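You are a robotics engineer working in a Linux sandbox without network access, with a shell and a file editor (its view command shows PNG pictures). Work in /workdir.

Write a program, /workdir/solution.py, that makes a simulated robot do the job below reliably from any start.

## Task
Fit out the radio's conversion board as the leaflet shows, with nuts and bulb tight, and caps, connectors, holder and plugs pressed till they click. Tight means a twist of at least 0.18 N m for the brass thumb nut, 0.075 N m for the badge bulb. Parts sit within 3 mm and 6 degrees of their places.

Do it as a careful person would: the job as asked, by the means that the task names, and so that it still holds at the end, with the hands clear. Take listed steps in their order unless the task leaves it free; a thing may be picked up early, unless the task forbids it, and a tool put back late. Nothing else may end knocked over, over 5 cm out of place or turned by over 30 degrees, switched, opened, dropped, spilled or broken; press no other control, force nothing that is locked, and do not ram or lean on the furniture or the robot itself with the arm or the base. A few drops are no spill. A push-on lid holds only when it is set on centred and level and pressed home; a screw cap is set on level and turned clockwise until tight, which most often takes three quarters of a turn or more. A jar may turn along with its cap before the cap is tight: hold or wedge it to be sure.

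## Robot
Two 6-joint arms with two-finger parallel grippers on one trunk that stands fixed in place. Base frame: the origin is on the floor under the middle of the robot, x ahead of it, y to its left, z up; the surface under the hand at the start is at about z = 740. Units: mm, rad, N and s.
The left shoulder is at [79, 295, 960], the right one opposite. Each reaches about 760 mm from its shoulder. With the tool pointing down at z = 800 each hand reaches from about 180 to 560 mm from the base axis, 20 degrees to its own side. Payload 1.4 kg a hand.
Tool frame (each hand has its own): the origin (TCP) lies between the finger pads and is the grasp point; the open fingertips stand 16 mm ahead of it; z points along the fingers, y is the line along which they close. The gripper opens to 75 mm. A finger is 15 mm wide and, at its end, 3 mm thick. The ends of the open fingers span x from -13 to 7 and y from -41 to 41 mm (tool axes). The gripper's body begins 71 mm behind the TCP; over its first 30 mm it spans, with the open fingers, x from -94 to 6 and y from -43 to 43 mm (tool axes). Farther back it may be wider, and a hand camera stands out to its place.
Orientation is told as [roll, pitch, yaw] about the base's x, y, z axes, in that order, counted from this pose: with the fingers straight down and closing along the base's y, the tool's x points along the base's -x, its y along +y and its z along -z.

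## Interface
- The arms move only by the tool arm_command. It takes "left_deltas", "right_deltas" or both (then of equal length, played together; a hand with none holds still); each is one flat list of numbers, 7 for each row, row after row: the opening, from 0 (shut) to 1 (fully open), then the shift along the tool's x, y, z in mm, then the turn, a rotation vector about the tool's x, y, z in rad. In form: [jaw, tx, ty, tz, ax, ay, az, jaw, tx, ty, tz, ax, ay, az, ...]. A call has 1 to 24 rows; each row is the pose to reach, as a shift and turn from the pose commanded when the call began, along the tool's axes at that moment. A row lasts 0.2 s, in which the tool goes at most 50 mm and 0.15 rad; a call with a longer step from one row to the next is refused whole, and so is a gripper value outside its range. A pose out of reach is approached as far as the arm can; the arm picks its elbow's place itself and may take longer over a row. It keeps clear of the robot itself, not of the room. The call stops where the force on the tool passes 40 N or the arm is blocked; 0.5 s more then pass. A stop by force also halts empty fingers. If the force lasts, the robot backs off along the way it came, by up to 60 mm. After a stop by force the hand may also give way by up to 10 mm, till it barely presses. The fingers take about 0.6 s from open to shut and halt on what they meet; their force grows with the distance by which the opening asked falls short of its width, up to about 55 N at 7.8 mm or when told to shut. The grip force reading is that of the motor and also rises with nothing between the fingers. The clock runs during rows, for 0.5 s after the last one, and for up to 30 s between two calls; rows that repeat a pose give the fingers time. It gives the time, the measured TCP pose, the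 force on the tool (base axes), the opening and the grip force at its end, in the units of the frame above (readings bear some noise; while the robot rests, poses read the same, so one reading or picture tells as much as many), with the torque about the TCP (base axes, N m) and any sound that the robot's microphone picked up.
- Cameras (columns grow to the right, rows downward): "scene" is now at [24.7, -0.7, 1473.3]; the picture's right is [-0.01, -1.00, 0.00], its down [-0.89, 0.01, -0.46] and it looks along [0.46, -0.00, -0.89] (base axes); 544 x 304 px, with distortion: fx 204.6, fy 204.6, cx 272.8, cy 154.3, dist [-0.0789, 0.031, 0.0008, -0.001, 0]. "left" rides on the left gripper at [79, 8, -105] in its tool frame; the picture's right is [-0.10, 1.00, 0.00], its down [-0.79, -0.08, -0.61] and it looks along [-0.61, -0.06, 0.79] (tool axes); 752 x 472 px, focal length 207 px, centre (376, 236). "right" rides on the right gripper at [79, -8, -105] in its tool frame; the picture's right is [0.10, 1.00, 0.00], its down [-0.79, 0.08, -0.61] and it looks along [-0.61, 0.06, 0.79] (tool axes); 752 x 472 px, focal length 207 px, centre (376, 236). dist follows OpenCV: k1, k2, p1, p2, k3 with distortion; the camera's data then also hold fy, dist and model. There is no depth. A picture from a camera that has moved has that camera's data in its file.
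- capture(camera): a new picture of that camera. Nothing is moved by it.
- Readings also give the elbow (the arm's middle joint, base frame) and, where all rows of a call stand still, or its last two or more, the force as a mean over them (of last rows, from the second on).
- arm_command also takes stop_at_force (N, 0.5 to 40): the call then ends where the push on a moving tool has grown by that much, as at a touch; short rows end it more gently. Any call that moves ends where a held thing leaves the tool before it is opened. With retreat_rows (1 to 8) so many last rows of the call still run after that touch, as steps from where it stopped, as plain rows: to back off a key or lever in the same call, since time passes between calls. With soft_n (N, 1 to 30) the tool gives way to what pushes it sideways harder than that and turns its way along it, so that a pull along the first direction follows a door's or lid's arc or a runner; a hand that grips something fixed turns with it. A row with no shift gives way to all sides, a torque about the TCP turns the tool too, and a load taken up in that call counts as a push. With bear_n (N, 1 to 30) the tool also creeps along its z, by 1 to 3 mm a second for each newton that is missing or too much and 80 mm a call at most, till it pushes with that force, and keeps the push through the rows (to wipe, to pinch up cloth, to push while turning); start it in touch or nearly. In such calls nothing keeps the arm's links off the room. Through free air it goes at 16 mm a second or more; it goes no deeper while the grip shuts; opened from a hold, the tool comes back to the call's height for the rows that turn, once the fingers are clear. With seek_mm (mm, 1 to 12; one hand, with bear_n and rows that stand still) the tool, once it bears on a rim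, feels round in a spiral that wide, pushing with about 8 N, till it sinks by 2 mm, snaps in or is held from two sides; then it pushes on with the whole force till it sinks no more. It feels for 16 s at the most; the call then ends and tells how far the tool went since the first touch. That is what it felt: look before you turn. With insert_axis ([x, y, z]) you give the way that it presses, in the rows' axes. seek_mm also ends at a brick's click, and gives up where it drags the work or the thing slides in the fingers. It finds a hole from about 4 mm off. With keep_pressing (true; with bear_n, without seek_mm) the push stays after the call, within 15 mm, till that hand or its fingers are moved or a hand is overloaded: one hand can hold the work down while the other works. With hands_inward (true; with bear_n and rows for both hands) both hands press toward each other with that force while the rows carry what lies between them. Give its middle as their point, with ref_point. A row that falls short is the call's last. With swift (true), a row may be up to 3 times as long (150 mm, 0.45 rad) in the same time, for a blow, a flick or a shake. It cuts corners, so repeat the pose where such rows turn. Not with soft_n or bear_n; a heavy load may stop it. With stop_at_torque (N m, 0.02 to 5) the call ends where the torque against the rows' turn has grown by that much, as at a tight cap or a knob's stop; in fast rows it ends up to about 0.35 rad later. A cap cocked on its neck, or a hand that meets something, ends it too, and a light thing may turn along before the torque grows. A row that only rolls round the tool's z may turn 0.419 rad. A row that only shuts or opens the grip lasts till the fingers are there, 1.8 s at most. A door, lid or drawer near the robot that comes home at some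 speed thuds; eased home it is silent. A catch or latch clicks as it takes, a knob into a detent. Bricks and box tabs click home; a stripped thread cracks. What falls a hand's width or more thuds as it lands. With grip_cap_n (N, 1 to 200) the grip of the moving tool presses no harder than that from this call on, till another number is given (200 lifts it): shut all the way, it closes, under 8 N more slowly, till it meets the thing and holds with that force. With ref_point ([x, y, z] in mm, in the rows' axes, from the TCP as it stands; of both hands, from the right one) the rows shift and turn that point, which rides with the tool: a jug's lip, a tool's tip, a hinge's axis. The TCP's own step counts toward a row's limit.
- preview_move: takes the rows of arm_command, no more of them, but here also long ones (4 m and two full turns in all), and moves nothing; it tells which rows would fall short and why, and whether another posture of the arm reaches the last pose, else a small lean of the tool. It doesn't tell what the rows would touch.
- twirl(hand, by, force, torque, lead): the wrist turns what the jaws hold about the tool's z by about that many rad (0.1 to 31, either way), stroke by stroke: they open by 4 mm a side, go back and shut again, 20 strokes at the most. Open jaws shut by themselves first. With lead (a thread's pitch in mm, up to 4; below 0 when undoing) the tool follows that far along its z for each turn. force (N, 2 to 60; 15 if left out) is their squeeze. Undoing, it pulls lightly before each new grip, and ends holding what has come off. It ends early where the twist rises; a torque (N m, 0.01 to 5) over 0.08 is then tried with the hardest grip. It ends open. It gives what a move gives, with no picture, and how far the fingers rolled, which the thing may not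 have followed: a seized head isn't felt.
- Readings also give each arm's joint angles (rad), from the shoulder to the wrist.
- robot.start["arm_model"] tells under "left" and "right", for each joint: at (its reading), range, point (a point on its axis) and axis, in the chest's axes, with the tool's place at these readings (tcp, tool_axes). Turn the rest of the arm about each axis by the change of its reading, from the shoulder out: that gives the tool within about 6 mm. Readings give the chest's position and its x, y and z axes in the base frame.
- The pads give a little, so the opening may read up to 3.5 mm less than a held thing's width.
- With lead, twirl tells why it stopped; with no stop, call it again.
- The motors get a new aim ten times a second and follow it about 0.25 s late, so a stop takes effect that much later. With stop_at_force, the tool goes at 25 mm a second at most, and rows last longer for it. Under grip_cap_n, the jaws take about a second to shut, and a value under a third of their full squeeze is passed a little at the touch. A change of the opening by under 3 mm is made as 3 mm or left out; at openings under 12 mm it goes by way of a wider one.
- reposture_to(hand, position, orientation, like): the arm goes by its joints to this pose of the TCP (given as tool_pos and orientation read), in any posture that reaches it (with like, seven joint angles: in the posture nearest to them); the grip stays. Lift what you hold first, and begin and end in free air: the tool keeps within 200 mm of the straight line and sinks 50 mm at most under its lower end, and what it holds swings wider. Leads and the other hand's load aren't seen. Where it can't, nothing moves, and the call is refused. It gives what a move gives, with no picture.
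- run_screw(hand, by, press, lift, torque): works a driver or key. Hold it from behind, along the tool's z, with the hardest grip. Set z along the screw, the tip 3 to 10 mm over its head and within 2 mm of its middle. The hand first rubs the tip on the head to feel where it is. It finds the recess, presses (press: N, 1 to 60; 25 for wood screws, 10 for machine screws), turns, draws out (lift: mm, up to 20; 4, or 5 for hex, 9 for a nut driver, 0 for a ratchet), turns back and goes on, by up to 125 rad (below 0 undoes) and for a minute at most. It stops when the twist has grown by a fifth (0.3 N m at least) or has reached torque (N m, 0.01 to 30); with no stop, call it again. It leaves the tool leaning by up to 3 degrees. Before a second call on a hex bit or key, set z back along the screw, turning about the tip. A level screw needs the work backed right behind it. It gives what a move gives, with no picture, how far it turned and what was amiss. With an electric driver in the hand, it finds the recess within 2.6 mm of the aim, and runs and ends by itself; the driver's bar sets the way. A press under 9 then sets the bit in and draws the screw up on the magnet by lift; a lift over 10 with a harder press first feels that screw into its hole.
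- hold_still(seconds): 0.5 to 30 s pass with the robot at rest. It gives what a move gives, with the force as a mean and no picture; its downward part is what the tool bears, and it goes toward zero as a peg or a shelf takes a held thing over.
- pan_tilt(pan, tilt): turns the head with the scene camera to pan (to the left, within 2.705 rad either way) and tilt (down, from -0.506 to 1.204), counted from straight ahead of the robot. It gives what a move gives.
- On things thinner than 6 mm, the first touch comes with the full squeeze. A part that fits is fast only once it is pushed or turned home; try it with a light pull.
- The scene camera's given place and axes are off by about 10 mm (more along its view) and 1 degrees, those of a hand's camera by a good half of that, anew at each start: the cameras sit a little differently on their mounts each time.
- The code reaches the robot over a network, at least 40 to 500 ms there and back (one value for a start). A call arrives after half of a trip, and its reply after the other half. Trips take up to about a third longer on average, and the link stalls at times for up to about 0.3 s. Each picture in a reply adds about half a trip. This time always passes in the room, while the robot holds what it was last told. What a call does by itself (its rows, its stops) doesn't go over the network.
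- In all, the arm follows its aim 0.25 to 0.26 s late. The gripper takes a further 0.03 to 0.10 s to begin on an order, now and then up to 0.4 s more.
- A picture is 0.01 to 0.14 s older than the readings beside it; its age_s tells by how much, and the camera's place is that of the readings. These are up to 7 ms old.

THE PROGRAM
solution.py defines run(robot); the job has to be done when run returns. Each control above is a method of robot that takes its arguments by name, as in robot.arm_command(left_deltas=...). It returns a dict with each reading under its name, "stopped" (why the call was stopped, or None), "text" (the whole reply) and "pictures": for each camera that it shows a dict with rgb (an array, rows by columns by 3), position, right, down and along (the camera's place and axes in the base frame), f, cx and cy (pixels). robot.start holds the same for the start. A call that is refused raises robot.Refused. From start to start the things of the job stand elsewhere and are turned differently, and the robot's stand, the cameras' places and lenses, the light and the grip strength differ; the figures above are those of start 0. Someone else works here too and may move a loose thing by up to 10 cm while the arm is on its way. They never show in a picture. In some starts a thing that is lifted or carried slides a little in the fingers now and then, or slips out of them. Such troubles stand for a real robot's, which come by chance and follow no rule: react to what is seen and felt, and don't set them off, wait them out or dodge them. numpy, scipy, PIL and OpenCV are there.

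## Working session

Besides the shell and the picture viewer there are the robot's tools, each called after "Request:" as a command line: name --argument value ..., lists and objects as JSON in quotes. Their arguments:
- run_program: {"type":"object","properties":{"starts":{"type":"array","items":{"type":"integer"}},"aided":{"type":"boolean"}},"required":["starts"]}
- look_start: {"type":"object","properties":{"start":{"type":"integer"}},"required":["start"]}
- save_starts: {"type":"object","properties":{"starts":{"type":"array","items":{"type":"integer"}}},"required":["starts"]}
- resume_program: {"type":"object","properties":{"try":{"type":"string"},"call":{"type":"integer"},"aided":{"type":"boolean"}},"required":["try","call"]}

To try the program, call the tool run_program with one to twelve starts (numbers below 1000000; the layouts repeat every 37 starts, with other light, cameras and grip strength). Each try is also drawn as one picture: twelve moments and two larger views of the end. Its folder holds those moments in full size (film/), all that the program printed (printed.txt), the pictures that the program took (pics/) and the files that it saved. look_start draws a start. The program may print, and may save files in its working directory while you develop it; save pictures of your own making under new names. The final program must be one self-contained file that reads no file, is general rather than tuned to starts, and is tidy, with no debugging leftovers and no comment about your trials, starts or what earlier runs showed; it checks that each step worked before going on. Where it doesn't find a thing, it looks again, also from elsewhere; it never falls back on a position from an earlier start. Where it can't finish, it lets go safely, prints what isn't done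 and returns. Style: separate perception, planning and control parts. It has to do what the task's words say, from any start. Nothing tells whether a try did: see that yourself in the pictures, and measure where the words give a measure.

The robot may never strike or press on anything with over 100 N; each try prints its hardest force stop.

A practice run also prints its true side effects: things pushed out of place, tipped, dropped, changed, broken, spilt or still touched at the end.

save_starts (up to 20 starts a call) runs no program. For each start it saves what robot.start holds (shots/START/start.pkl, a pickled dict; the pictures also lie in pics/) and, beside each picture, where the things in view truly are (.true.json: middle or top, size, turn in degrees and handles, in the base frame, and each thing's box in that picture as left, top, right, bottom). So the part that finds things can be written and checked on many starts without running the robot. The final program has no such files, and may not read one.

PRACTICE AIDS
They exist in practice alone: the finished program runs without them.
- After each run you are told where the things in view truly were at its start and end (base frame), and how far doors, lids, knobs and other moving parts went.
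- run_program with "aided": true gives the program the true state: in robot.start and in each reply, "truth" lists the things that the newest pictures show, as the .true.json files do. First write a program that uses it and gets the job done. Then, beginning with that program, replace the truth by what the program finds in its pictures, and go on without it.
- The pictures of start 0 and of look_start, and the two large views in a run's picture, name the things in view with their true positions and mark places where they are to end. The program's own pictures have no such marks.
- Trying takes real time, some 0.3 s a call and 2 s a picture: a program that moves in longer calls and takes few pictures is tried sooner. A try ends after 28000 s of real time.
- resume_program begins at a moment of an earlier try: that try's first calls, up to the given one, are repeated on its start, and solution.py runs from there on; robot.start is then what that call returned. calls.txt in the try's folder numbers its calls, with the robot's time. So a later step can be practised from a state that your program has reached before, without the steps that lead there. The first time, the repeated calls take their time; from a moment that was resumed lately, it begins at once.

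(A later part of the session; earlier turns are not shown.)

```bash
cd /workdir && cat src/i_job.py
```

```text
# ======================================================================================
# The job
# ======================================================================================

@dataclass(eq=False)
class Place:
    """Where the leaflet wants a part: on the board, or on the part in another place."""
    kind: Kind
    on: object
    at: tuple
    part: Thing = None
    turns: float = 0.0      # how far the part has been screwed in
    fast: bool = False      # clicked home or screwed tight
    tried: bool = False     # whether a part has been brought to it

    @property
    def host(self):
        return self.on.part if isinstance(self.on, Place) else self.on

    @property
    def pose(self):
        return self.host.pose @ pose(p=self.at)

    @property
    def height(self):
        """How far over its seat the part should stand by now."""
        thread = self.kind.thread
        return max(self.kind.stop - self.turns * thread.pitch, 0) if thread else 0.0

    @property
    def leeway(self):
        """How far aside and how much too high the part may stand, and still get home."""
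        kind = self.kind
        if kind.thread:
            return 5.5, 3.2 + kind.stop - self.height
        if kind.clicks:
            return max(2.8, kind.high[2] / 9), np.clip(0.65 * kind.entry, 3, kind.stop + 1.5)
        return 2.8, 2.6

    def vacate(self):
        """Takes the part to be loose again, and gives it."""
        part, self.part, self.turns = self.part, None, 0.0
        part.hand_to(None)
        return part

    @property
    def done(self):
        return self.part is not None and (self.fast or not (self.kind.clicks or self.kind.thread))


def leaflet_steps(board):
    amp, holder = Place(AMP, board, (*AMP_AT, BOARD_TOP + 14)), Place(HOLDER, board, (*SEAT_AT, 16))
    posts = [AMP_AT + xy for xy in AMP_HOLES]
    return [*[Place(SPACER, board, (*xy, BOARD_TOP)) for xy in posts], amp,
            *[Place(CAP, board, (*xy, BOARD_TOP + 14 + PCB)) for xy in posts],
            *[Place(TERMINAL, amp, (*xy, PCB)) for xy in SOCKETS_AT],
            Place(SUPPLY, board, (*TRAY_AT, BOARD_TOP)), Place(BAR, board, (*TRAY_AT, BOARD_TOP + 32)),
            *[Place(NUT, board, (*xy, BOARD_TOP + 44)) for xy in STUDS_AT],
            Place(PLUG, amp, (*JACK_AT, 4)),
            *[Place(LEVER, board, (*xy, BOARD_TOP)) for xy in CLIPS_AT],
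            holder, Place(BULB, holder, (0, 0, 27))]


class Job:
    """Works through the leaflet."""
    TRIES = 8

    def __init__(self, robot):
        self.fitter = Fitter(robot)
        self.scene, self.planner = self.fitter.scene, self.fitter.planner
        self.places = leaflet_steps(self.scene.board)

    def attempt(self, action, *args):
        """Does a step; after trouble, gets the hands clear and tries it another way."""
        self.planner.setbacks, self.planner.booked = [], {}
        for n in range(self.TRIES):
            try:
                return action(*args)
            except Trouble as trouble:
                self.fitter.recover(trouble)
                if n == self.TRIES - 1:
                    raise

    def choose(self, kind):
        """A loose part of the kind; it is looked for if none is known."""
        scene, board = self.scene, self.scene.board.middle
        self.fitter.review(scene.surplus())
        if not scene.loose(kind):
            lost = [t.middle for t in scene.parts if t.kind is kind and not t.known]
            self.fitter.search(kind, scene.cord_root[0] if kind is PLUG else [*lost, board][0])
        return min(scene.loose(kind), key=lambda t: norm(t.middle - board) / 1000 + 2 * self.planner.blur(()))

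    def plan(self, find_leg, thing, *goal):
        """A leg for the thing; if there seems to be none, its surroundings get a closer look."""
        self.fitter.regain_board()
        try:
            return find_leg(thing, *goal)
        except Trouble:
            self.scene.survey(self.fitter.observe(thing.middle, 100 + thing.kind.radius))
            raise

    def complete(self):
        """Looks for the parts that have not been seen yet."""
        self.fitter.review(self.scene.surplus())
        for kind in LOOSE_KINDS:
            if kind in self.scene.missing() and kind is not STAND:
                with suppress(Trouble):
                    self.fitter.search(kind, self.scene.board.middle)

    def bring_near(self, thing):
        """Pushes a part along the mat till the fingers can close on it."""
        planner = self.planner
        for _ in range(6):
            if is_far(thing):
                self.fitter.inspect(thing)
            way = is_far(thing) and planner.drag(thing) or planner.cornered(thing) and planner.sweep(thing)
            if not way:
                return
            self.fitter.drag(thing, *way)
            if not thing.known:
                raise Trouble(f"the {thing.kind.name} has rolled away")

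    def carry(self, thing, leg):
        self.fitter.lay(self.fitter.pick(thing, leg), leg.end)

    def move(self, thing):
        """Lays a part in the open; the plug is lifted so that its cord clears the studs."""
        self.bring_near(thing)
        hand = self.fitter.pick(thing, self.plan(self.planner.haul, thing))
        if thing.kind is PLUG and norm(thing.middle - self.scene.cord_root[0]) < CORD_LENGTH - 60:
            hand.rise(100)
        self.fitter.lay(hand)

    def gather(self, kind):
        """Moves into the open those parts of a kind to which the board's fittings would bar the way."""
        for thing in self.scene.loose(kind):
            if thing.loose and self.planner.hemmed_in(thing, [FITTINGS] + [CORD_ARCH] * (kind not in (CAP, TERMINAL))):
                self.move(thing)

    def clear_lane(self, kind):
        """Moves the parts of a kind from where the supply's cord will come to lie."""
        for thing in self.scene.loose(kind):
            if thing.loose and self.scene.off_lane(apply(thing.pose, kind.corners)).min() < 0:
                self.move(thing)

    def clear_cord(self, place):
        """Where the cord has come to lie along the supply, lifts the plug over the studs on to
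        the mat. If that fails twice, or the plug would catch on the cord's root, the supply is
        taken out and set in anew."""
        if place.part and len(self.planner.setbacks) in (2, 5):
            self.move(place.vacate())
        if not place.part:
            self.fit(place)
        for _ in range(3):
            tangled, plug = self.fitter.cord_by(place.part), self.choose(PLUG)
            root, outward = self.scene.cord_root
            if norm((plug.middle - root - 10 * outward)[:2]) < 32:
                self.move(place.vacate())
                break
            if not tangled and (plug.middle - root) @ outward > 15:
                return
            self.move(plug)
        raise Trouble("the cord stays in the way")

    def untangle(self, thing):
        """Gets the cord away from a part that is to be taken, by moving the plug or else the part."""
        for _ in range(2):
            if not self.fitter.cord_by(thing):
                return
            plug = None if len(self.planner.setbacks) % 2 else self.choose(PLUG)
            self.move(plug if plug and self.planner.has_room_for(plug) else thing)
        if thing.kind is not SUPPLY and self.fitter.cord_by(thing):
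            raise Trouble(f"the cord lies on the {thing.kind.name}")

    def draw_out_cord(self):
        """Pulls the cord straight by its plug, so that it neither lies under the supply nor winds round it."""
        plug = self.choose(PLUG)
        self.fitter.inspect(plug)
        hand = self.fitter.pick(plug, self.plan(self.planner.haul, plug))
        hand.rise(50)
        self.fitter.travel(hand, self.planner.taut(hand.arm, plug, hand.balls))
        self.fitter.lay(hand)
        view = self.fitter.observe(self.scene.cord_root[0], 200)
        for supply in self.scene.loose(SUPPLY):
            supply.forget()
        self.scene.survey(view)

    def right(self, supply):
        """Brings the supply from its side into the open, and tips it over till its label is on top."""
        if len(self.planner.setbacks) < 5:
            self.carry(supply, self.plan(self.planner.by_its_edge, supply, False))
            self.draw_out_cord()
        for _ in range(4):
            supply = self.choose(SUPPLY)
            self.fitter.find_label(supply)
            if supply.pose[2, 2] > 0.7:
                return
            self.carry(supply, self.plan(self.planner.by_its_edge, supply, True))
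        raise Trouble("the power supply does not come to lie flat")

    def fetch(self, place):
        """Gives a hand that holds a part as the place needs it."""
        thing = self.choose(place.kind)
        if thing.kind is SUPPLY and place.tried and len(self.planner.setbacks) % 2:
            self.draw_out_cord()
        for n in range(6):
            if n > 1:
                self.scene.survey(self.fitter.observe((thing.middle + place.pose[:3, 3]) / 2, 200))
            if not thing.loose:
                thing = self.choose(place.kind)
            self.bring_near(thing)
            if thing.kind.rests[0] is not UPRIGHT or thing.pose[2, 2] < 0.7:
                self.fitter.inspect(thing)
            if thing.kind is SUPPLY and thing.pose[2, 2] < 0.7:
                self.right(thing)
            if thing.kind.cord_free and len(self.planner.setbacks) < 6:
                self.untangle(thing)
            leg = self.plan(self.planner.next_leg, thing, place.pose)
            if n and leg.end is None:
                leg, in_the_way = self.plan(self.planner.leg_with_room, thing, place.pose)
                for part in in_the_way:
                    self.move(part)
            hand = self.fitter.pick(thing, leg)
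            if leg.lean is not None:
                return hand
            self.fitter.lay(hand, leg.end)
        raise Trouble(f"the {place.kind.name} cannot be turned the right way")

    def confirm(self, place):
        """Checks that the part stands in its place, by one clear sight or two fair ones."""
        thing, kind, scene, sights, last = place.part, place.kind, self.scene, 0, None
        aside, over = place.leeway
        spread = np.array([1, 1, 2, DEG, DEG, DEG]) * (aside / 2.8 if kind.clicks and not place.fast else 1)
        for view in self.fitter.views_of(thing):
            scene.track_board(view)
            seat = shifted(aligned(kind, place.pose, thing.pose), place.height * UP)
            thing.put(seat, spread, place.host)
            clear = scene.track(view, thing, share=0.66)
            seen = clear or scene.track(view, thing, share=0.4)
            off = apply(thing.pose, kind.corners) - apply(seat, kind.corners)
            if seen and abs(off.mean(0)[:2]).max() < aside and abs(off[:, 2]).max() < over:
                sights += 2 if clear else 1
            if sights > 1 or place.fast:
                return
            if clear or seen and scene.shows_at(view, thing):
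                last = thing.pose
        place.vacate().forget()
        if last is not None:
            thing.put(last, np.repeat([2, 3 * DEG], 3))
        raise Trouble(f"the {kind.name} is not in its place")

    def reclaim(self, place):
        """Sees whether a part that has been lost stands in its place."""
        kind = place.kind
        sight = slant(kind, (-1) ** len(self.planner.setbacks))
        view = self.fitter.observe(apply(place.pose, kind.middle), 110 + 2.5 * kind.radius, sight=sight)
        thing = self.scene.spare(kind)
        self.scene.track_board(view)
        last = thing.pose
        thing.put(shifted(place.pose, kind.stop / 2 * UP), [1, 1, 1 + kind.stop / 2, DEG, DEG, DEG], place.host)
        if self.scene.shows_at(view, thing):
            place.part = thing
        else:
            thing.put(last, at_rest(kind, last, 20, 20 * DEG))
            thing.forget()

    def fit(self, place):
        if place.part is None and place.tried and place.kind in self.scene.missing():
            self.reclaim(place)
        if place.part is None:
            hand, place.tried = self.fetch(place), True
            place.fast = self.fitter.set_in(hand, place)
        self.confirm(place)
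        if place.kind.clicks and not place.fast:
            place.fast = any(self.fitter.press_home(place, force) for force in (28, 36))
        if place.kind.clicks and not place.fast:
            self.confirm(place)
            place.fast = place.part.pose[2, 3] < place.pose[2, 3] + 0.9
            if not place.fast:
                place.vacate()
                raise Trouble(f"the {place.kind.name} does not click")
        if place.kind is PLUG:
            self.planner.reserved = [CORD_ARCH]
        if not place.kind.thread:
            place.part.constrain(aligned(place.kind, place.pose, place.part.pose),
                                 [0.7, 0.7, 0.1, 0.1 * DEG, 0.1 * DEG, DEG], against=place.host)

    def run_down(self, place):
        """Screws a nut down to just over the bar, which would tip if it were clamped at one end."""
        if self.planner.setbacks:
            self.fit(place)
        self.fitter.screw(place, (place.height - 1.3) / place.kind.thread.pitch)

    def tighten(self, place):
        if self.planner.setbacks:
            self.fit(place)
        place.fast = self.fitter.screw(place, place.height / place.kind.thread.pitch + 3)
        if not place.fast:
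            raise Trouble(f"the {place.kind.name} does not get tight")

    def steps(self):
        nuts = [place for place in self.places if place.kind is NUT]
        yield from ((step,) for step in (self.fitter.find_board, self.fitter.explore, self.complete))
        yield from ((self.gather, kind) for kind in (BAR, LEVER, BULB, HOLDER, NUT, TERMINAL, CAP))
        for place in self.places:
            if place.kind is SUPPLY:
                yield from ((self.clear_lane, kind) for kind in AFTER_SUPPLY)
            yield self.fit, place
            if place.kind is SUPPLY:
                yield from ((self.clear_cord, place), (self.fit, place))
            if place is nuts[0]:
                yield self.run_down, place
            elif place.kind.thread:
                yield self.tighten, place
            if place is nuts[1]:
                yield from ((self.tighten, nut) for nut in nuts)

    def run(self):
        for action, *args in self.steps():
            try:
                self.attempt(action, *args)
            except Trouble as trouble:
                if action not in (self.gather, self.clear_lane, self.clear_cord):
                    print(f"Stopped: {trouble}.")
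                    break
        for hand in self.fitter.hands.values():
            with suppress(Trouble):
                self.fitter.park(hand)
        left = [place.kind.name for place in self.places if not place.done]
        print(f"Not done: {', '.join(left)}." if left else "The board is fitted out.")


def run(robot):
    Job(robot).run()
```

```bash
cd /workdir && cat src/e_scene.py; grep -n "PLUG" src/b_models.py src/d_vision.py src/f_planning.py
```

```text
class Scene:
    """Everything that is known about the bench, kept up to date from the hand cameras."""
    CELL = 5.0
    CELLS = np.stack(np.meshgrid(np.arange(130, 850, CELL), np.arange(-720, 720, CELL), indexing="ij"), -1)

    def __init__(self, start):
        self.belief = Belief()
        self.arms = {name: Arm(self.belief, name, start) for name in ("left", "right")}
        self.board, self.leaflet = Thing(self.belief, BOARD), Thing(self.belief, LEAFLET)
        self.parts, self.board_missed = [], False
        self.mat = np.zeros(self.CELLS.shape[:2], bool)

    @property
    def things(self):
        return [t for t in (self.board, self.leaflet, *self.parts) if t.known]

    @property
    def wall(self):
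        """The x of the wall behind the leaflet."""
        return self.leaflet.pose[0, 3] + LEAFLET.high[0] + 10

    def last_seen(self, kind):
        """The pose in which the only thing of its kind was last seen; at worst the board's."""
        return max([self.board] + [t for t in self.parts if t.kind is kind],
                   key=lambda t: (t.kind is kind, t.known)).pose

    @property
    def cord_root(self):
        """Where the cord leaves the power supply, and the direction in which it does."""
        supply = self.last_seen(SUPPLY)
        return apply(supply, CORD_ROOT), -supply[:3, 0]

    def loose(self, kind):
        return [t for t in self.parts if t.kind is kind and t.loose]

    def tally(self, kind):
        return sum(t.kind is kind for t in self.things)

    def missing(self):
        return [kind for kind in LOOSE_KINDS if self.tally(kind) < kind.count]

    def surplus(self):
        """Loose things of a kind of which too many are known, the least well seen first."""
        for thing in sorted(self.parts, key=lambda t: -t.grain):
            if thing.loose and self.tally(thing.kind) > thing.kind.count:
                yield thing

    def spare(self, kind):
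        """A thing of that kind that stands for nothing yet."""
        thing = next((t for t in self.parts if t.kind is kind and not t.known), None)
        if thing is None:
            thing = Thing(self.belief, kind)
            self.parts.append(thing)
        return thing

    def overview(self, picture):
        """Places board and leaflet roughly from the head camera; tells whether both were seen.
        The size in which the board shows tells how far along its view the camera truly is."""
        views = [View(picture, camera_pose(picture) @ pose(p=(0, 0, ahead))) for ahead in range(-75, 126, 25)]
        view = max(views, key=lambda v: find_board(v)[0])
        (board_score, board), (leaflet_score, leaflet) = find_board(view), find_leaflet(view)
        self.board_missed = not (board_score > 0.5 and leaflet_score > 0.35)
        if not self.board_missed:
            self.board.put(self._as_before(board), [15, 15, 0.05, 1e-4, 1e-4, 2.5 * DEG])
            self.leaflet.put(leaflet, [7, 12, 0.05, 1e-4, 1e-4, 2 * DEG], self.board)
            self.leaflet.hand_to(None)
        return not self.board_missed

    def _as_before(self, M):
        """Of the two ways round of the board's outline, the one in which the board was known."""
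        turned = self.board.known and M[:3, 0] @ self.board.pose[:3, 0] < 0
        return M @ pose(rot("z", np.pi * turned))

    def view_from(self, arm, picture):
        view = View(picture, arm.pose @ arm.mount)
        view.arm = arm
        return view

    def bodies_around(self, view, but=()):
        """The grippers and all things in the picture, bar some."""
        bodies = [b for arm in self.arms.values() if arm not in but
                  for b in gripper_bodies(arm.pose, arm.gap)]
        return bodies + [t.body for t in self.things if t not in but and self.in_view(view, t)]

    @staticmethod
    def in_view(view, thing):
        middle = thing.middle
        return view.shows(view.project(middle), -thing.kind.radius / view.pixel_size(middle))

    def footprint(self, kind, M, margin):
        """The cells of the mat under a thing at M and within a margin round it."""
        local = apply(inv(M), np.dstack([self.CELLS, np.full(self.mat.shape, apply(M, kind.middle)[2])]))
        return np.maximum(kind.low - local, local - kind.high).max(-1) < margin

    def on_board(self, points):
        return (abs(apply(inv(self.board.pose), points)) < BOARD.high)[..., :2].all(-1)

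    def off_lane(self, points):
        """How far points on the mat are from where the cord will lie."""
        return CORD_LANE.distance(apply(inv(self.board.pose), points[..., :2] @ np.eye(2, 3) + (TABLE + 30) * UP))

    def floor_under(self, point):
        return TABLE + BOARD_TOP * self.on_board(point)

    # ---- following what is known

    def measure(self, view, thing, slack=np.zeros(6), axes=np.eye(3), reach=16):
        """Fits a thing that may have moved by `slack` to the picture. Gives the fit and a
        function that adopts it, or None where too little of the thing shows."""
        if not self.in_view(view, thing):
            return None, None
        middle, noise, both = thing.middle, picture_noise(view, thing), np.kron(np.eye(2), axes)
        A = adjoint(pose(p=-middle)) @ (thing.jacobian() - view.arm.jacobian(camera=True))
        spread = self.belief.spread(A) + noise + both @ np.diag(np.square(slack)) @ both.T
        family = [thing] + [t for t in self.things if t.rides_on(thing)]
        others = self.bodies_around(view, family + [view.arm] * (thing.kind is OPEN_FINGERS))
        doubt = search_reach(view, middle, thing.kind.radius, spread)
        move = rough_move(view, thing.pose, spread) if thing is self.board and doubt > 1.5 * reach else np.zeros(6)
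        reach = min(doubt, reach)
        fit = fit_model(view, [t.body for t in family], others, middle, spread, reach, move, 0.8)
        if fit and fit.share < 0.72 and reach < 10 and thing.kind in (BOARD, AMP) and not thing.held:
            wide = fit_model(view, [t.body for t in family], others, middle, 9 * spread, 10, move, 0.8)
            fit = wide if wide and wide.share > fit.share + 0.03 else fit

        def adopt():
            thing.loosen(slack, axes)
            self.belief.update(A, fit.H, fit.g, noise)
            view.camera = view.arm.pose @ view.arm.mount
            return True

        return (fit, adopt) if fit and fit.count >= min(0.5 * thing.kind.radius + 6, 100) else (None, None)

    def track(self, view, thing, slack=0.0, share=0.5, surprise=50, level=True, **search):
        """True if the thing is about where it was believed, False if not, None if unseen."""
        slacks = np.repeat([slack, min(slack / thing.kind.radius, 15 * DEG)], 3)
        fit, adopt = self.measure(view, thing, slacks * ((1, 1, 0, 0, 0, 1) if level else 1), **search)
        return fit and bool(fit.share > share and fit.surprise < surprise) and adopt()

    def track_propped(self, view, thing):
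        """Follows a part that may rest on something, tilted."""
        return self.track(view, thing, 2 + thing.kind.radius / 20, 0.62, 10, level=False)

    def track_board(self, view):
        """Follows the board, and searches the whole picture where it is not found."""
        found = self.track(view, self.board, 0.15, 0.45, 20)
        if found is not None:
            found = bool(found or self.track(view, self.board, 2.5, 0.48) or self.track(view, self.board, 40, 0.6)
                         or self.track(view, self.board, 0.15, 0.3, 6))
            self.board_missed = not found
        return found

    def board_has_gone(self, view):
        """Follows the board and the amplifier on it; True if neither shows where it should."""
        seen = self.track_board(view)
        for thing in self.things:
            if thing.parent is self.board and thing.kind is AMP:
                seen = self.track(view, thing, 0.15, 0.45, 16) or self.track(view, thing, 1) or seen
        return seen is False

    def track_around(self, view, but):
        """Gets the camera's bearings from the board and the other things near by."""
        self.track_board(view)
        for thing in self.parts:
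            if thing.loose and thing is not but and view.pixel_size(thing.middle) < 0.06 * thing.kind.radius + 0.4:
                self.track(view, thing, 0.3, 0.6, 16)

    def track_held(self, view, thing):
        """Follows a part in the fingers, which may be as it was, have slid down or have turned too."""
        closing = view.arm.pose[:3, 1]
        level = unit(np.cross(closing, UP))
        axes, best, adopt, points = np.c_[level, closing, np.cross(level, closing)], 0.45, None, 0
        noise = 1 / thing.kind.radius   # of a share, as small parts have few edge points
        for aside, down, turn, handicap in ((0, 0, 0, 0), (0.6, 5, 0.7, 0.04 + noise), (1.5, 6, 6, 0.08 + 2.4 * noise)):
            fit, then = self.measure(view, thing, [aside, 0, down, 0, turn * DEG, 0], axes)
            if fit and fit.count > 0.7 * points:
                merit = fit.share - handicap - 0.1 * np.log(max(fit.surprise / 6, 1))
                points = max(points, fit.count)
                if merit > best:
                    best, adopt = merit, then
            if best > 0.68:
                break
        return adopt and adopt()

    def track_fingers(self, view):
        """The wide open fingers tell how the camera sits on its gripper."""
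        fingers = self.spare(OPEN_FINGERS)
        fingers.put(view.arm.pose, np.full(6, 1e-4), view.arm)
        found = self.track(view, fingers, share=0.55)
        fingers.known = False
        return found

    # ---- finding what is not

    def survey(self, view, grain=1.9):
        """Follows, forgets and finds the loose things that show in pixels finer than `grain`."""
        self.track_board(view)
        self.track(view, self.leaflet, share=0.4)
        doubted = []
        for thing in sorted(self.parts, key=lambda t: -t.kind.radius):
            if thing.loose and view.pixel_size(thing.middle) < grain:
                tracked, pixel = self.track(view, thing, 0.5), view.pixel_size(thing.middle)
                colours = self._colours_at(view, thing)
                if colours is not None and (not tracked or pixel < 0.8 * thing.grain):
                    doubted.append((thing, tracked or colours > 0.4 and pixel > 0.9 * thing.grain))
        for thing, _ in doubted:
            thing.known = False
        strange = unlike_mat(view.log)
        found = self._search(view, strange, grain)
        for thing, plausible in doubted:
            twin = next((f for f in found if overlap(f[:2], (thing.kind, thing.pose))), None)
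            if twin is None:
                thing.known = bool(plausible)
            elif twin[0] is thing.kind and (view.pixel_size(thing.middle) < 1.1 * thing.grain or not plausible):
                self._settle(view, thing, twin[1])
                found = [f for f in found if f is not twin]
            elif plausible and view.pixel_size(thing.middle) > thing.grain:
                thing.known = True
                found = [f for f in found if f is not twin]
        for kind, M in found:
            self._settle(view, self.spare(kind), M)
        self._chart_mat(view, strange)

    def _settle(self, view, thing, M):
        thing.put(M, at_rest(thing.kind, M, 20, 20 * DEG))
        thing.grain, thing.inspected = view.pixel_size(thing.middle), False
        thing.known = bool(self.track(view, thing, reach=5) or self.track_propped(view, thing))

    def shows_at(self, view, thing):
        """Whether both edges and colours tell that the thing is where it is supposed to be."""
        return (self._colours_at(view, thing) or 0) > 0.6 and self.track(view, thing, share=0.55)

    def cord_by(self, view, thing):
        """Whether the cord lies on a part, or where the fingers would catch it with the part."""
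        areas = [block((0, 0), size, 0, thing.kind.high[2], CORD) for size in thing.kind.cord_free]
        zone = silhouette(view, [(areas, thing.pose)], 0)
        zone &= ~silhouette(view, [t.body for t in self.things if t.kind in (AMP, LEAFLET)], 4)
        return (mismatch(view.log[zone], CORD) < 0.4).sum() * view.pixel_size(thing.middle) ** 2 > 25

    @staticmethod
    def label_shows(view, supply):
        """Whether there is print on the face of the supply that should bear its label."""
        strokes = cv2.morphologyEx(view.log[..., 1], cv2.MORPH_TOPHAT, np.ones((9, 9), "u1"))
        face = silhouette(view, [([LABEL], supply.pose)], 0)
        return (strokes[face] > 0.35).sum() > 0.05 * face.sum()

    def _colours_at(self, view, thing):
        """The share of the thing's place that shows its colours; None unless in plain sight."""
        own = silhouette(view, [thing.body], 0)
        sight = norm(thing.middle - view.eye)
        nearer = [b for b in self.bodies_around(view, [thing, self.board, self.leaflet])
                  if norm(b[1][:3, 3] - view.eye) < sight + 20]
        seen = own & ~silhouette(view, nearer, 2) & ~blind_spot(view)
        if seen.sum() < max(0.75 * own.sum(), 25) or not view.shows(view.project(thing.middle), 15):
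            return None
        return np.mean(np.min([mismatch(view.log[seen], c) for c in thing.kind.palette], axis=0) < 0.8)

    def _search(self, view, strange, grain):
        """Kinds and poses that explain the patches of colour which no known thing covers."""
        found, wanted = [], self.missing()
        at_large = [k for k in LOOSE_KINDS if self.tally(k) - len(self.loose(k)) < k.count]
        known = [(t.kind, t.pose) for t in self.parts if t.loose]
        bodies = self.bodies_around(view)
        slab = silhouette(view, [(BOARD.solids[:1], self.board.pose)], 2)
        fittings = [(BOARD.solids[1:], M) if solids is BOARD.solids else (solids, M) for solids, M in bodies]
        hidden = silhouette(view, fittings, 2) | blind_spot(view)
        strange = np.where(slab, np.minimum(strange, mismatch(view.log, MDF)), strange)
        for palette in dict.fromkeys(kind.palette for kind in at_large):
            unlike = np.min([mismatch(view.log, colour) for colour in palette], axis=0)
            for tolerance in (0.9, 0.25):
                for blob in blobs((unlike < tolerance) & (unlike < strange) & ~hidden):
                    spot = view.on_level(blob.mean(0), TABLE + 10)
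                    floor = min(self.floor_under(view.on_level(blob.mean(0), TABLE + BOARD_TOP + z)) for z in (0, 6))
                    kinds = [k for k in at_large if k.palette == palette and (floor == TABLE or k in wanted)]
                    plain = view.pixel_size(spot) < grain and self._on_bench(spot) and view.shows(blob, 2).all()
                    match = plain and recognise(view, kinds, blob, hidden, floor, bodies)
                    twins = [k for k in kinds if k in wanted and k.count > 1]   # two may touch each other
                    if plain and not match and view.pixel_size(spot) < 1:
                        match = recognise(view, twins, half_of(blob), hidden, floor, bodies)
                    if match and not any(overlap(match, other) for other in found + known):
                        found.append(match)
                        bodies.append((match[0].solids, match[1]))
                        hidden = hidden | silhouette(view, bodies[-1:], 2)
        return found

    def _on_bench(self, spot):
        x, y = spot[:2] - self.board.pose[:2, 3]
        return x > -290 and -545 < y < 480 and spot[0] < self.wall - 20 and stretch_to(spot) < 745

    def _chart_mat(self, view, strange):
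        points = np.dstack([self.CELLS, np.full(self.mat.shape, TABLE)])
        uv = view.project(points)
        seen = view.shows(uv) & (norm(points - view.eye, axis=-1) < 2 * (view.eye[2] - TABLE))
        u, v = uv[seen].astype(int).T
        bare = cv2.dilate(strange, np.ones((3, 3), "u1"))[v, u] < 0.95
        hidden = silhouette(view, self.bodies_around(view), 4) | blind_spot(view)
        self.mat[seen] = np.where(hidden[v, u], self.mat[seen], bare)


def recognise(view, kinds, blob, hidden, floor, others):
    """Tries the ways in which the kinds could make this blob; gives the best kind and pose."""
    tried, matches = [], []

    def attempt(kind, M, share):
        if any(k is kind and angle_between(kind, M, N) < 35 * DEG for k, N in tried):
            return
        tried.append((kind, M))
        middle, slack = apply(M, kind.middle), 2.5 + 0.06 * kind.radius
        spread = np.diag(np.square(np.maximum(at_rest(kind, M, slack, 12 * DEG), (0, 0, 1, DEG, DEG, 0))))
        fit = fit_model(view, [(kind.solids, M)], others, middle, spread,
                        min(search_reach(view, middle, kind.radius, spread), 12))
        if fit and fit.count >= 14 and fit.share > share:
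            M = twist(fit.move, middle) @ M
            if not (kind is PLUG and lacks_cord(view, M, hidden)):
                matches.append((kind, M, fit.share))

    def best():
        points = np.vstack([apply(M, kind.corners) for kind, M, _ in matches])
        return min(matches, key=lambda m: np.log(shading_error(view, (m[0].solids, m[1]), others, points)) - 0.8 * m[2])

    guesses = [(score, kind, M) for kind in kinds for score, M in guess_poses(view, kind, blob, hidden, floor)
               if not (on_pin(kind, M) and CAP in kinds)]   # end on, the two are too much alike
    guesses.sort(key=lambda guess: -guess[0])
    for score, kind, M in guesses:
        if score > max(0.45, guesses[0][0] - 0.17) and len(tried) < 8:
            attempt(kind, M, 0.48)
    if not matches:
        return None
    kind, M, _ = favourite = best()
    tried, matches = [(kind, M)], [favourite]
    outline = np.vstack([solid.corners for solid in kind.solids if solid.sharp])
    pivot = apply(M, (outline.min(0) + outline.max(0)) / 2)
    for turn in (np.pi, np.pi / 2, -np.pi / 2)[:3 if kind.radius < 16 else 1]:
        attempt(kind, twist(np.r_[0, 0, 0, turn * UP], pivot) @ M, 0.36)
    M = best()[1]
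    rest = settled(kind, M, floor)
    seen, middle = apply(M, kind.middle), apply(rest, kind.middle)
    return kind, shifted(rest, view.on_level(view.project(seen), middle[2]) - middle)


def lacks_cord(view, M, hidden):
    """Whether it is plain to see that no cord leaves a plug at M."""
    tail = block((0, 0), (22, 22), 39, 56, CORD)
    zone, middle = silhouette(view, [([tail], M)], 0), apply(M, tail.middle)
    plain = view.pixel_size(middle) < 1.4 and view.shows(view.project(middle), 10) and hidden[zone].mean() < 0.3
    return plain and (view.log[zone] @ (1, -1, 0) > 0.25).sum() < 8


def overlap(a, b):
    """Whether two things, each a kind and a pose, lie in the same place."""
    def inside(kind, M, other, N):
        point = apply(inv(N) @ M, kind.middle)
        return ((point > other.low - 3) & (point < other.high + 3)).all()
    return inside(*a, *b) or inside(*b, *a)


def angle_between(kind, M, N):
    """The least turn that makes a thing at M look as it would at N."""
    R = M[:3, :3].T @ N[:3, :3]
    if not kind.turns:
        return np.arccos(np.clip(R[2, 2], -1, 1))
    same = rot("z", np.arange(kind.turns) * 2 * np.pi / kind.turns)
    return Rotation.from_matrix(R @ same).magnitude().min()


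def on_pin(kind, M):
    return kind is PLUG and M[2, 2] > 0.15


def at_rest(kind, M, shift, turn):
    """The spread of a thing's pose that rests at about M; a plug on its pin may lean more or less."""
    rise, lean = (2.0, 9 * DEG) if on_pin(kind, M) else (0.2, 0.6 * DEG)
    return np.array([shift, shift, rise, lean, lean, turn])


def settled(kind, M, floor=TABLE):
    """The resting pose next to M."""
    up = M[2, :3]
    rest = max((*kind.rests, UPRIGHT, UPSIDE_DOWN), key=lambda R: R[2, 2] * up[2] + norm(R[2, :2]) * norm(up[:2]))
    if not kind.turns and abs(rest[2, 2]) < 0.7:
        R = rot("z", np.arctan2(M[1, 2], M[0, 2])) @ rest
    else:
        k = abs(up).argmax()
        R = Rotation.align_vectors(UP, M[:3, k] * np.sign(up[k]))[0].as_matrix() @ M[:3, :3]
    return kind.resting(R, apply(M, kind.middle)[:2], floor)


src/b_models.py:323:PLUG = Kind("plug", [
src/b_models.py:355:LOOSE_KINDS = (AMP, SUPPLY, STAND, BAR, LEVER, BULB, HOLDER, NUT, TERMINAL, PLUG, SPACER, CAP)
src/f_planning.py:237:        if thing.kind is PLUG:
src/f_planning.py:275:            trail = scene.last_seen(PLUG)[:2, 3] - spots[:, None, None] - apply(poses, CORD_ROOT)[..., :2]
src/f_planning.py:279:        if kind is not PLUG:
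src/f_planning.py:444:        plugs = shifted(turned, root + CORD_LENGTH * ways - apply(turned, PLUG.middle))
src/f_planning.py:507:        cost -= 1.5 * (thing.kind is PLUG) * ends[:, :3, 2] @ start[:3, 2]     # or the cord winds round a finger
```

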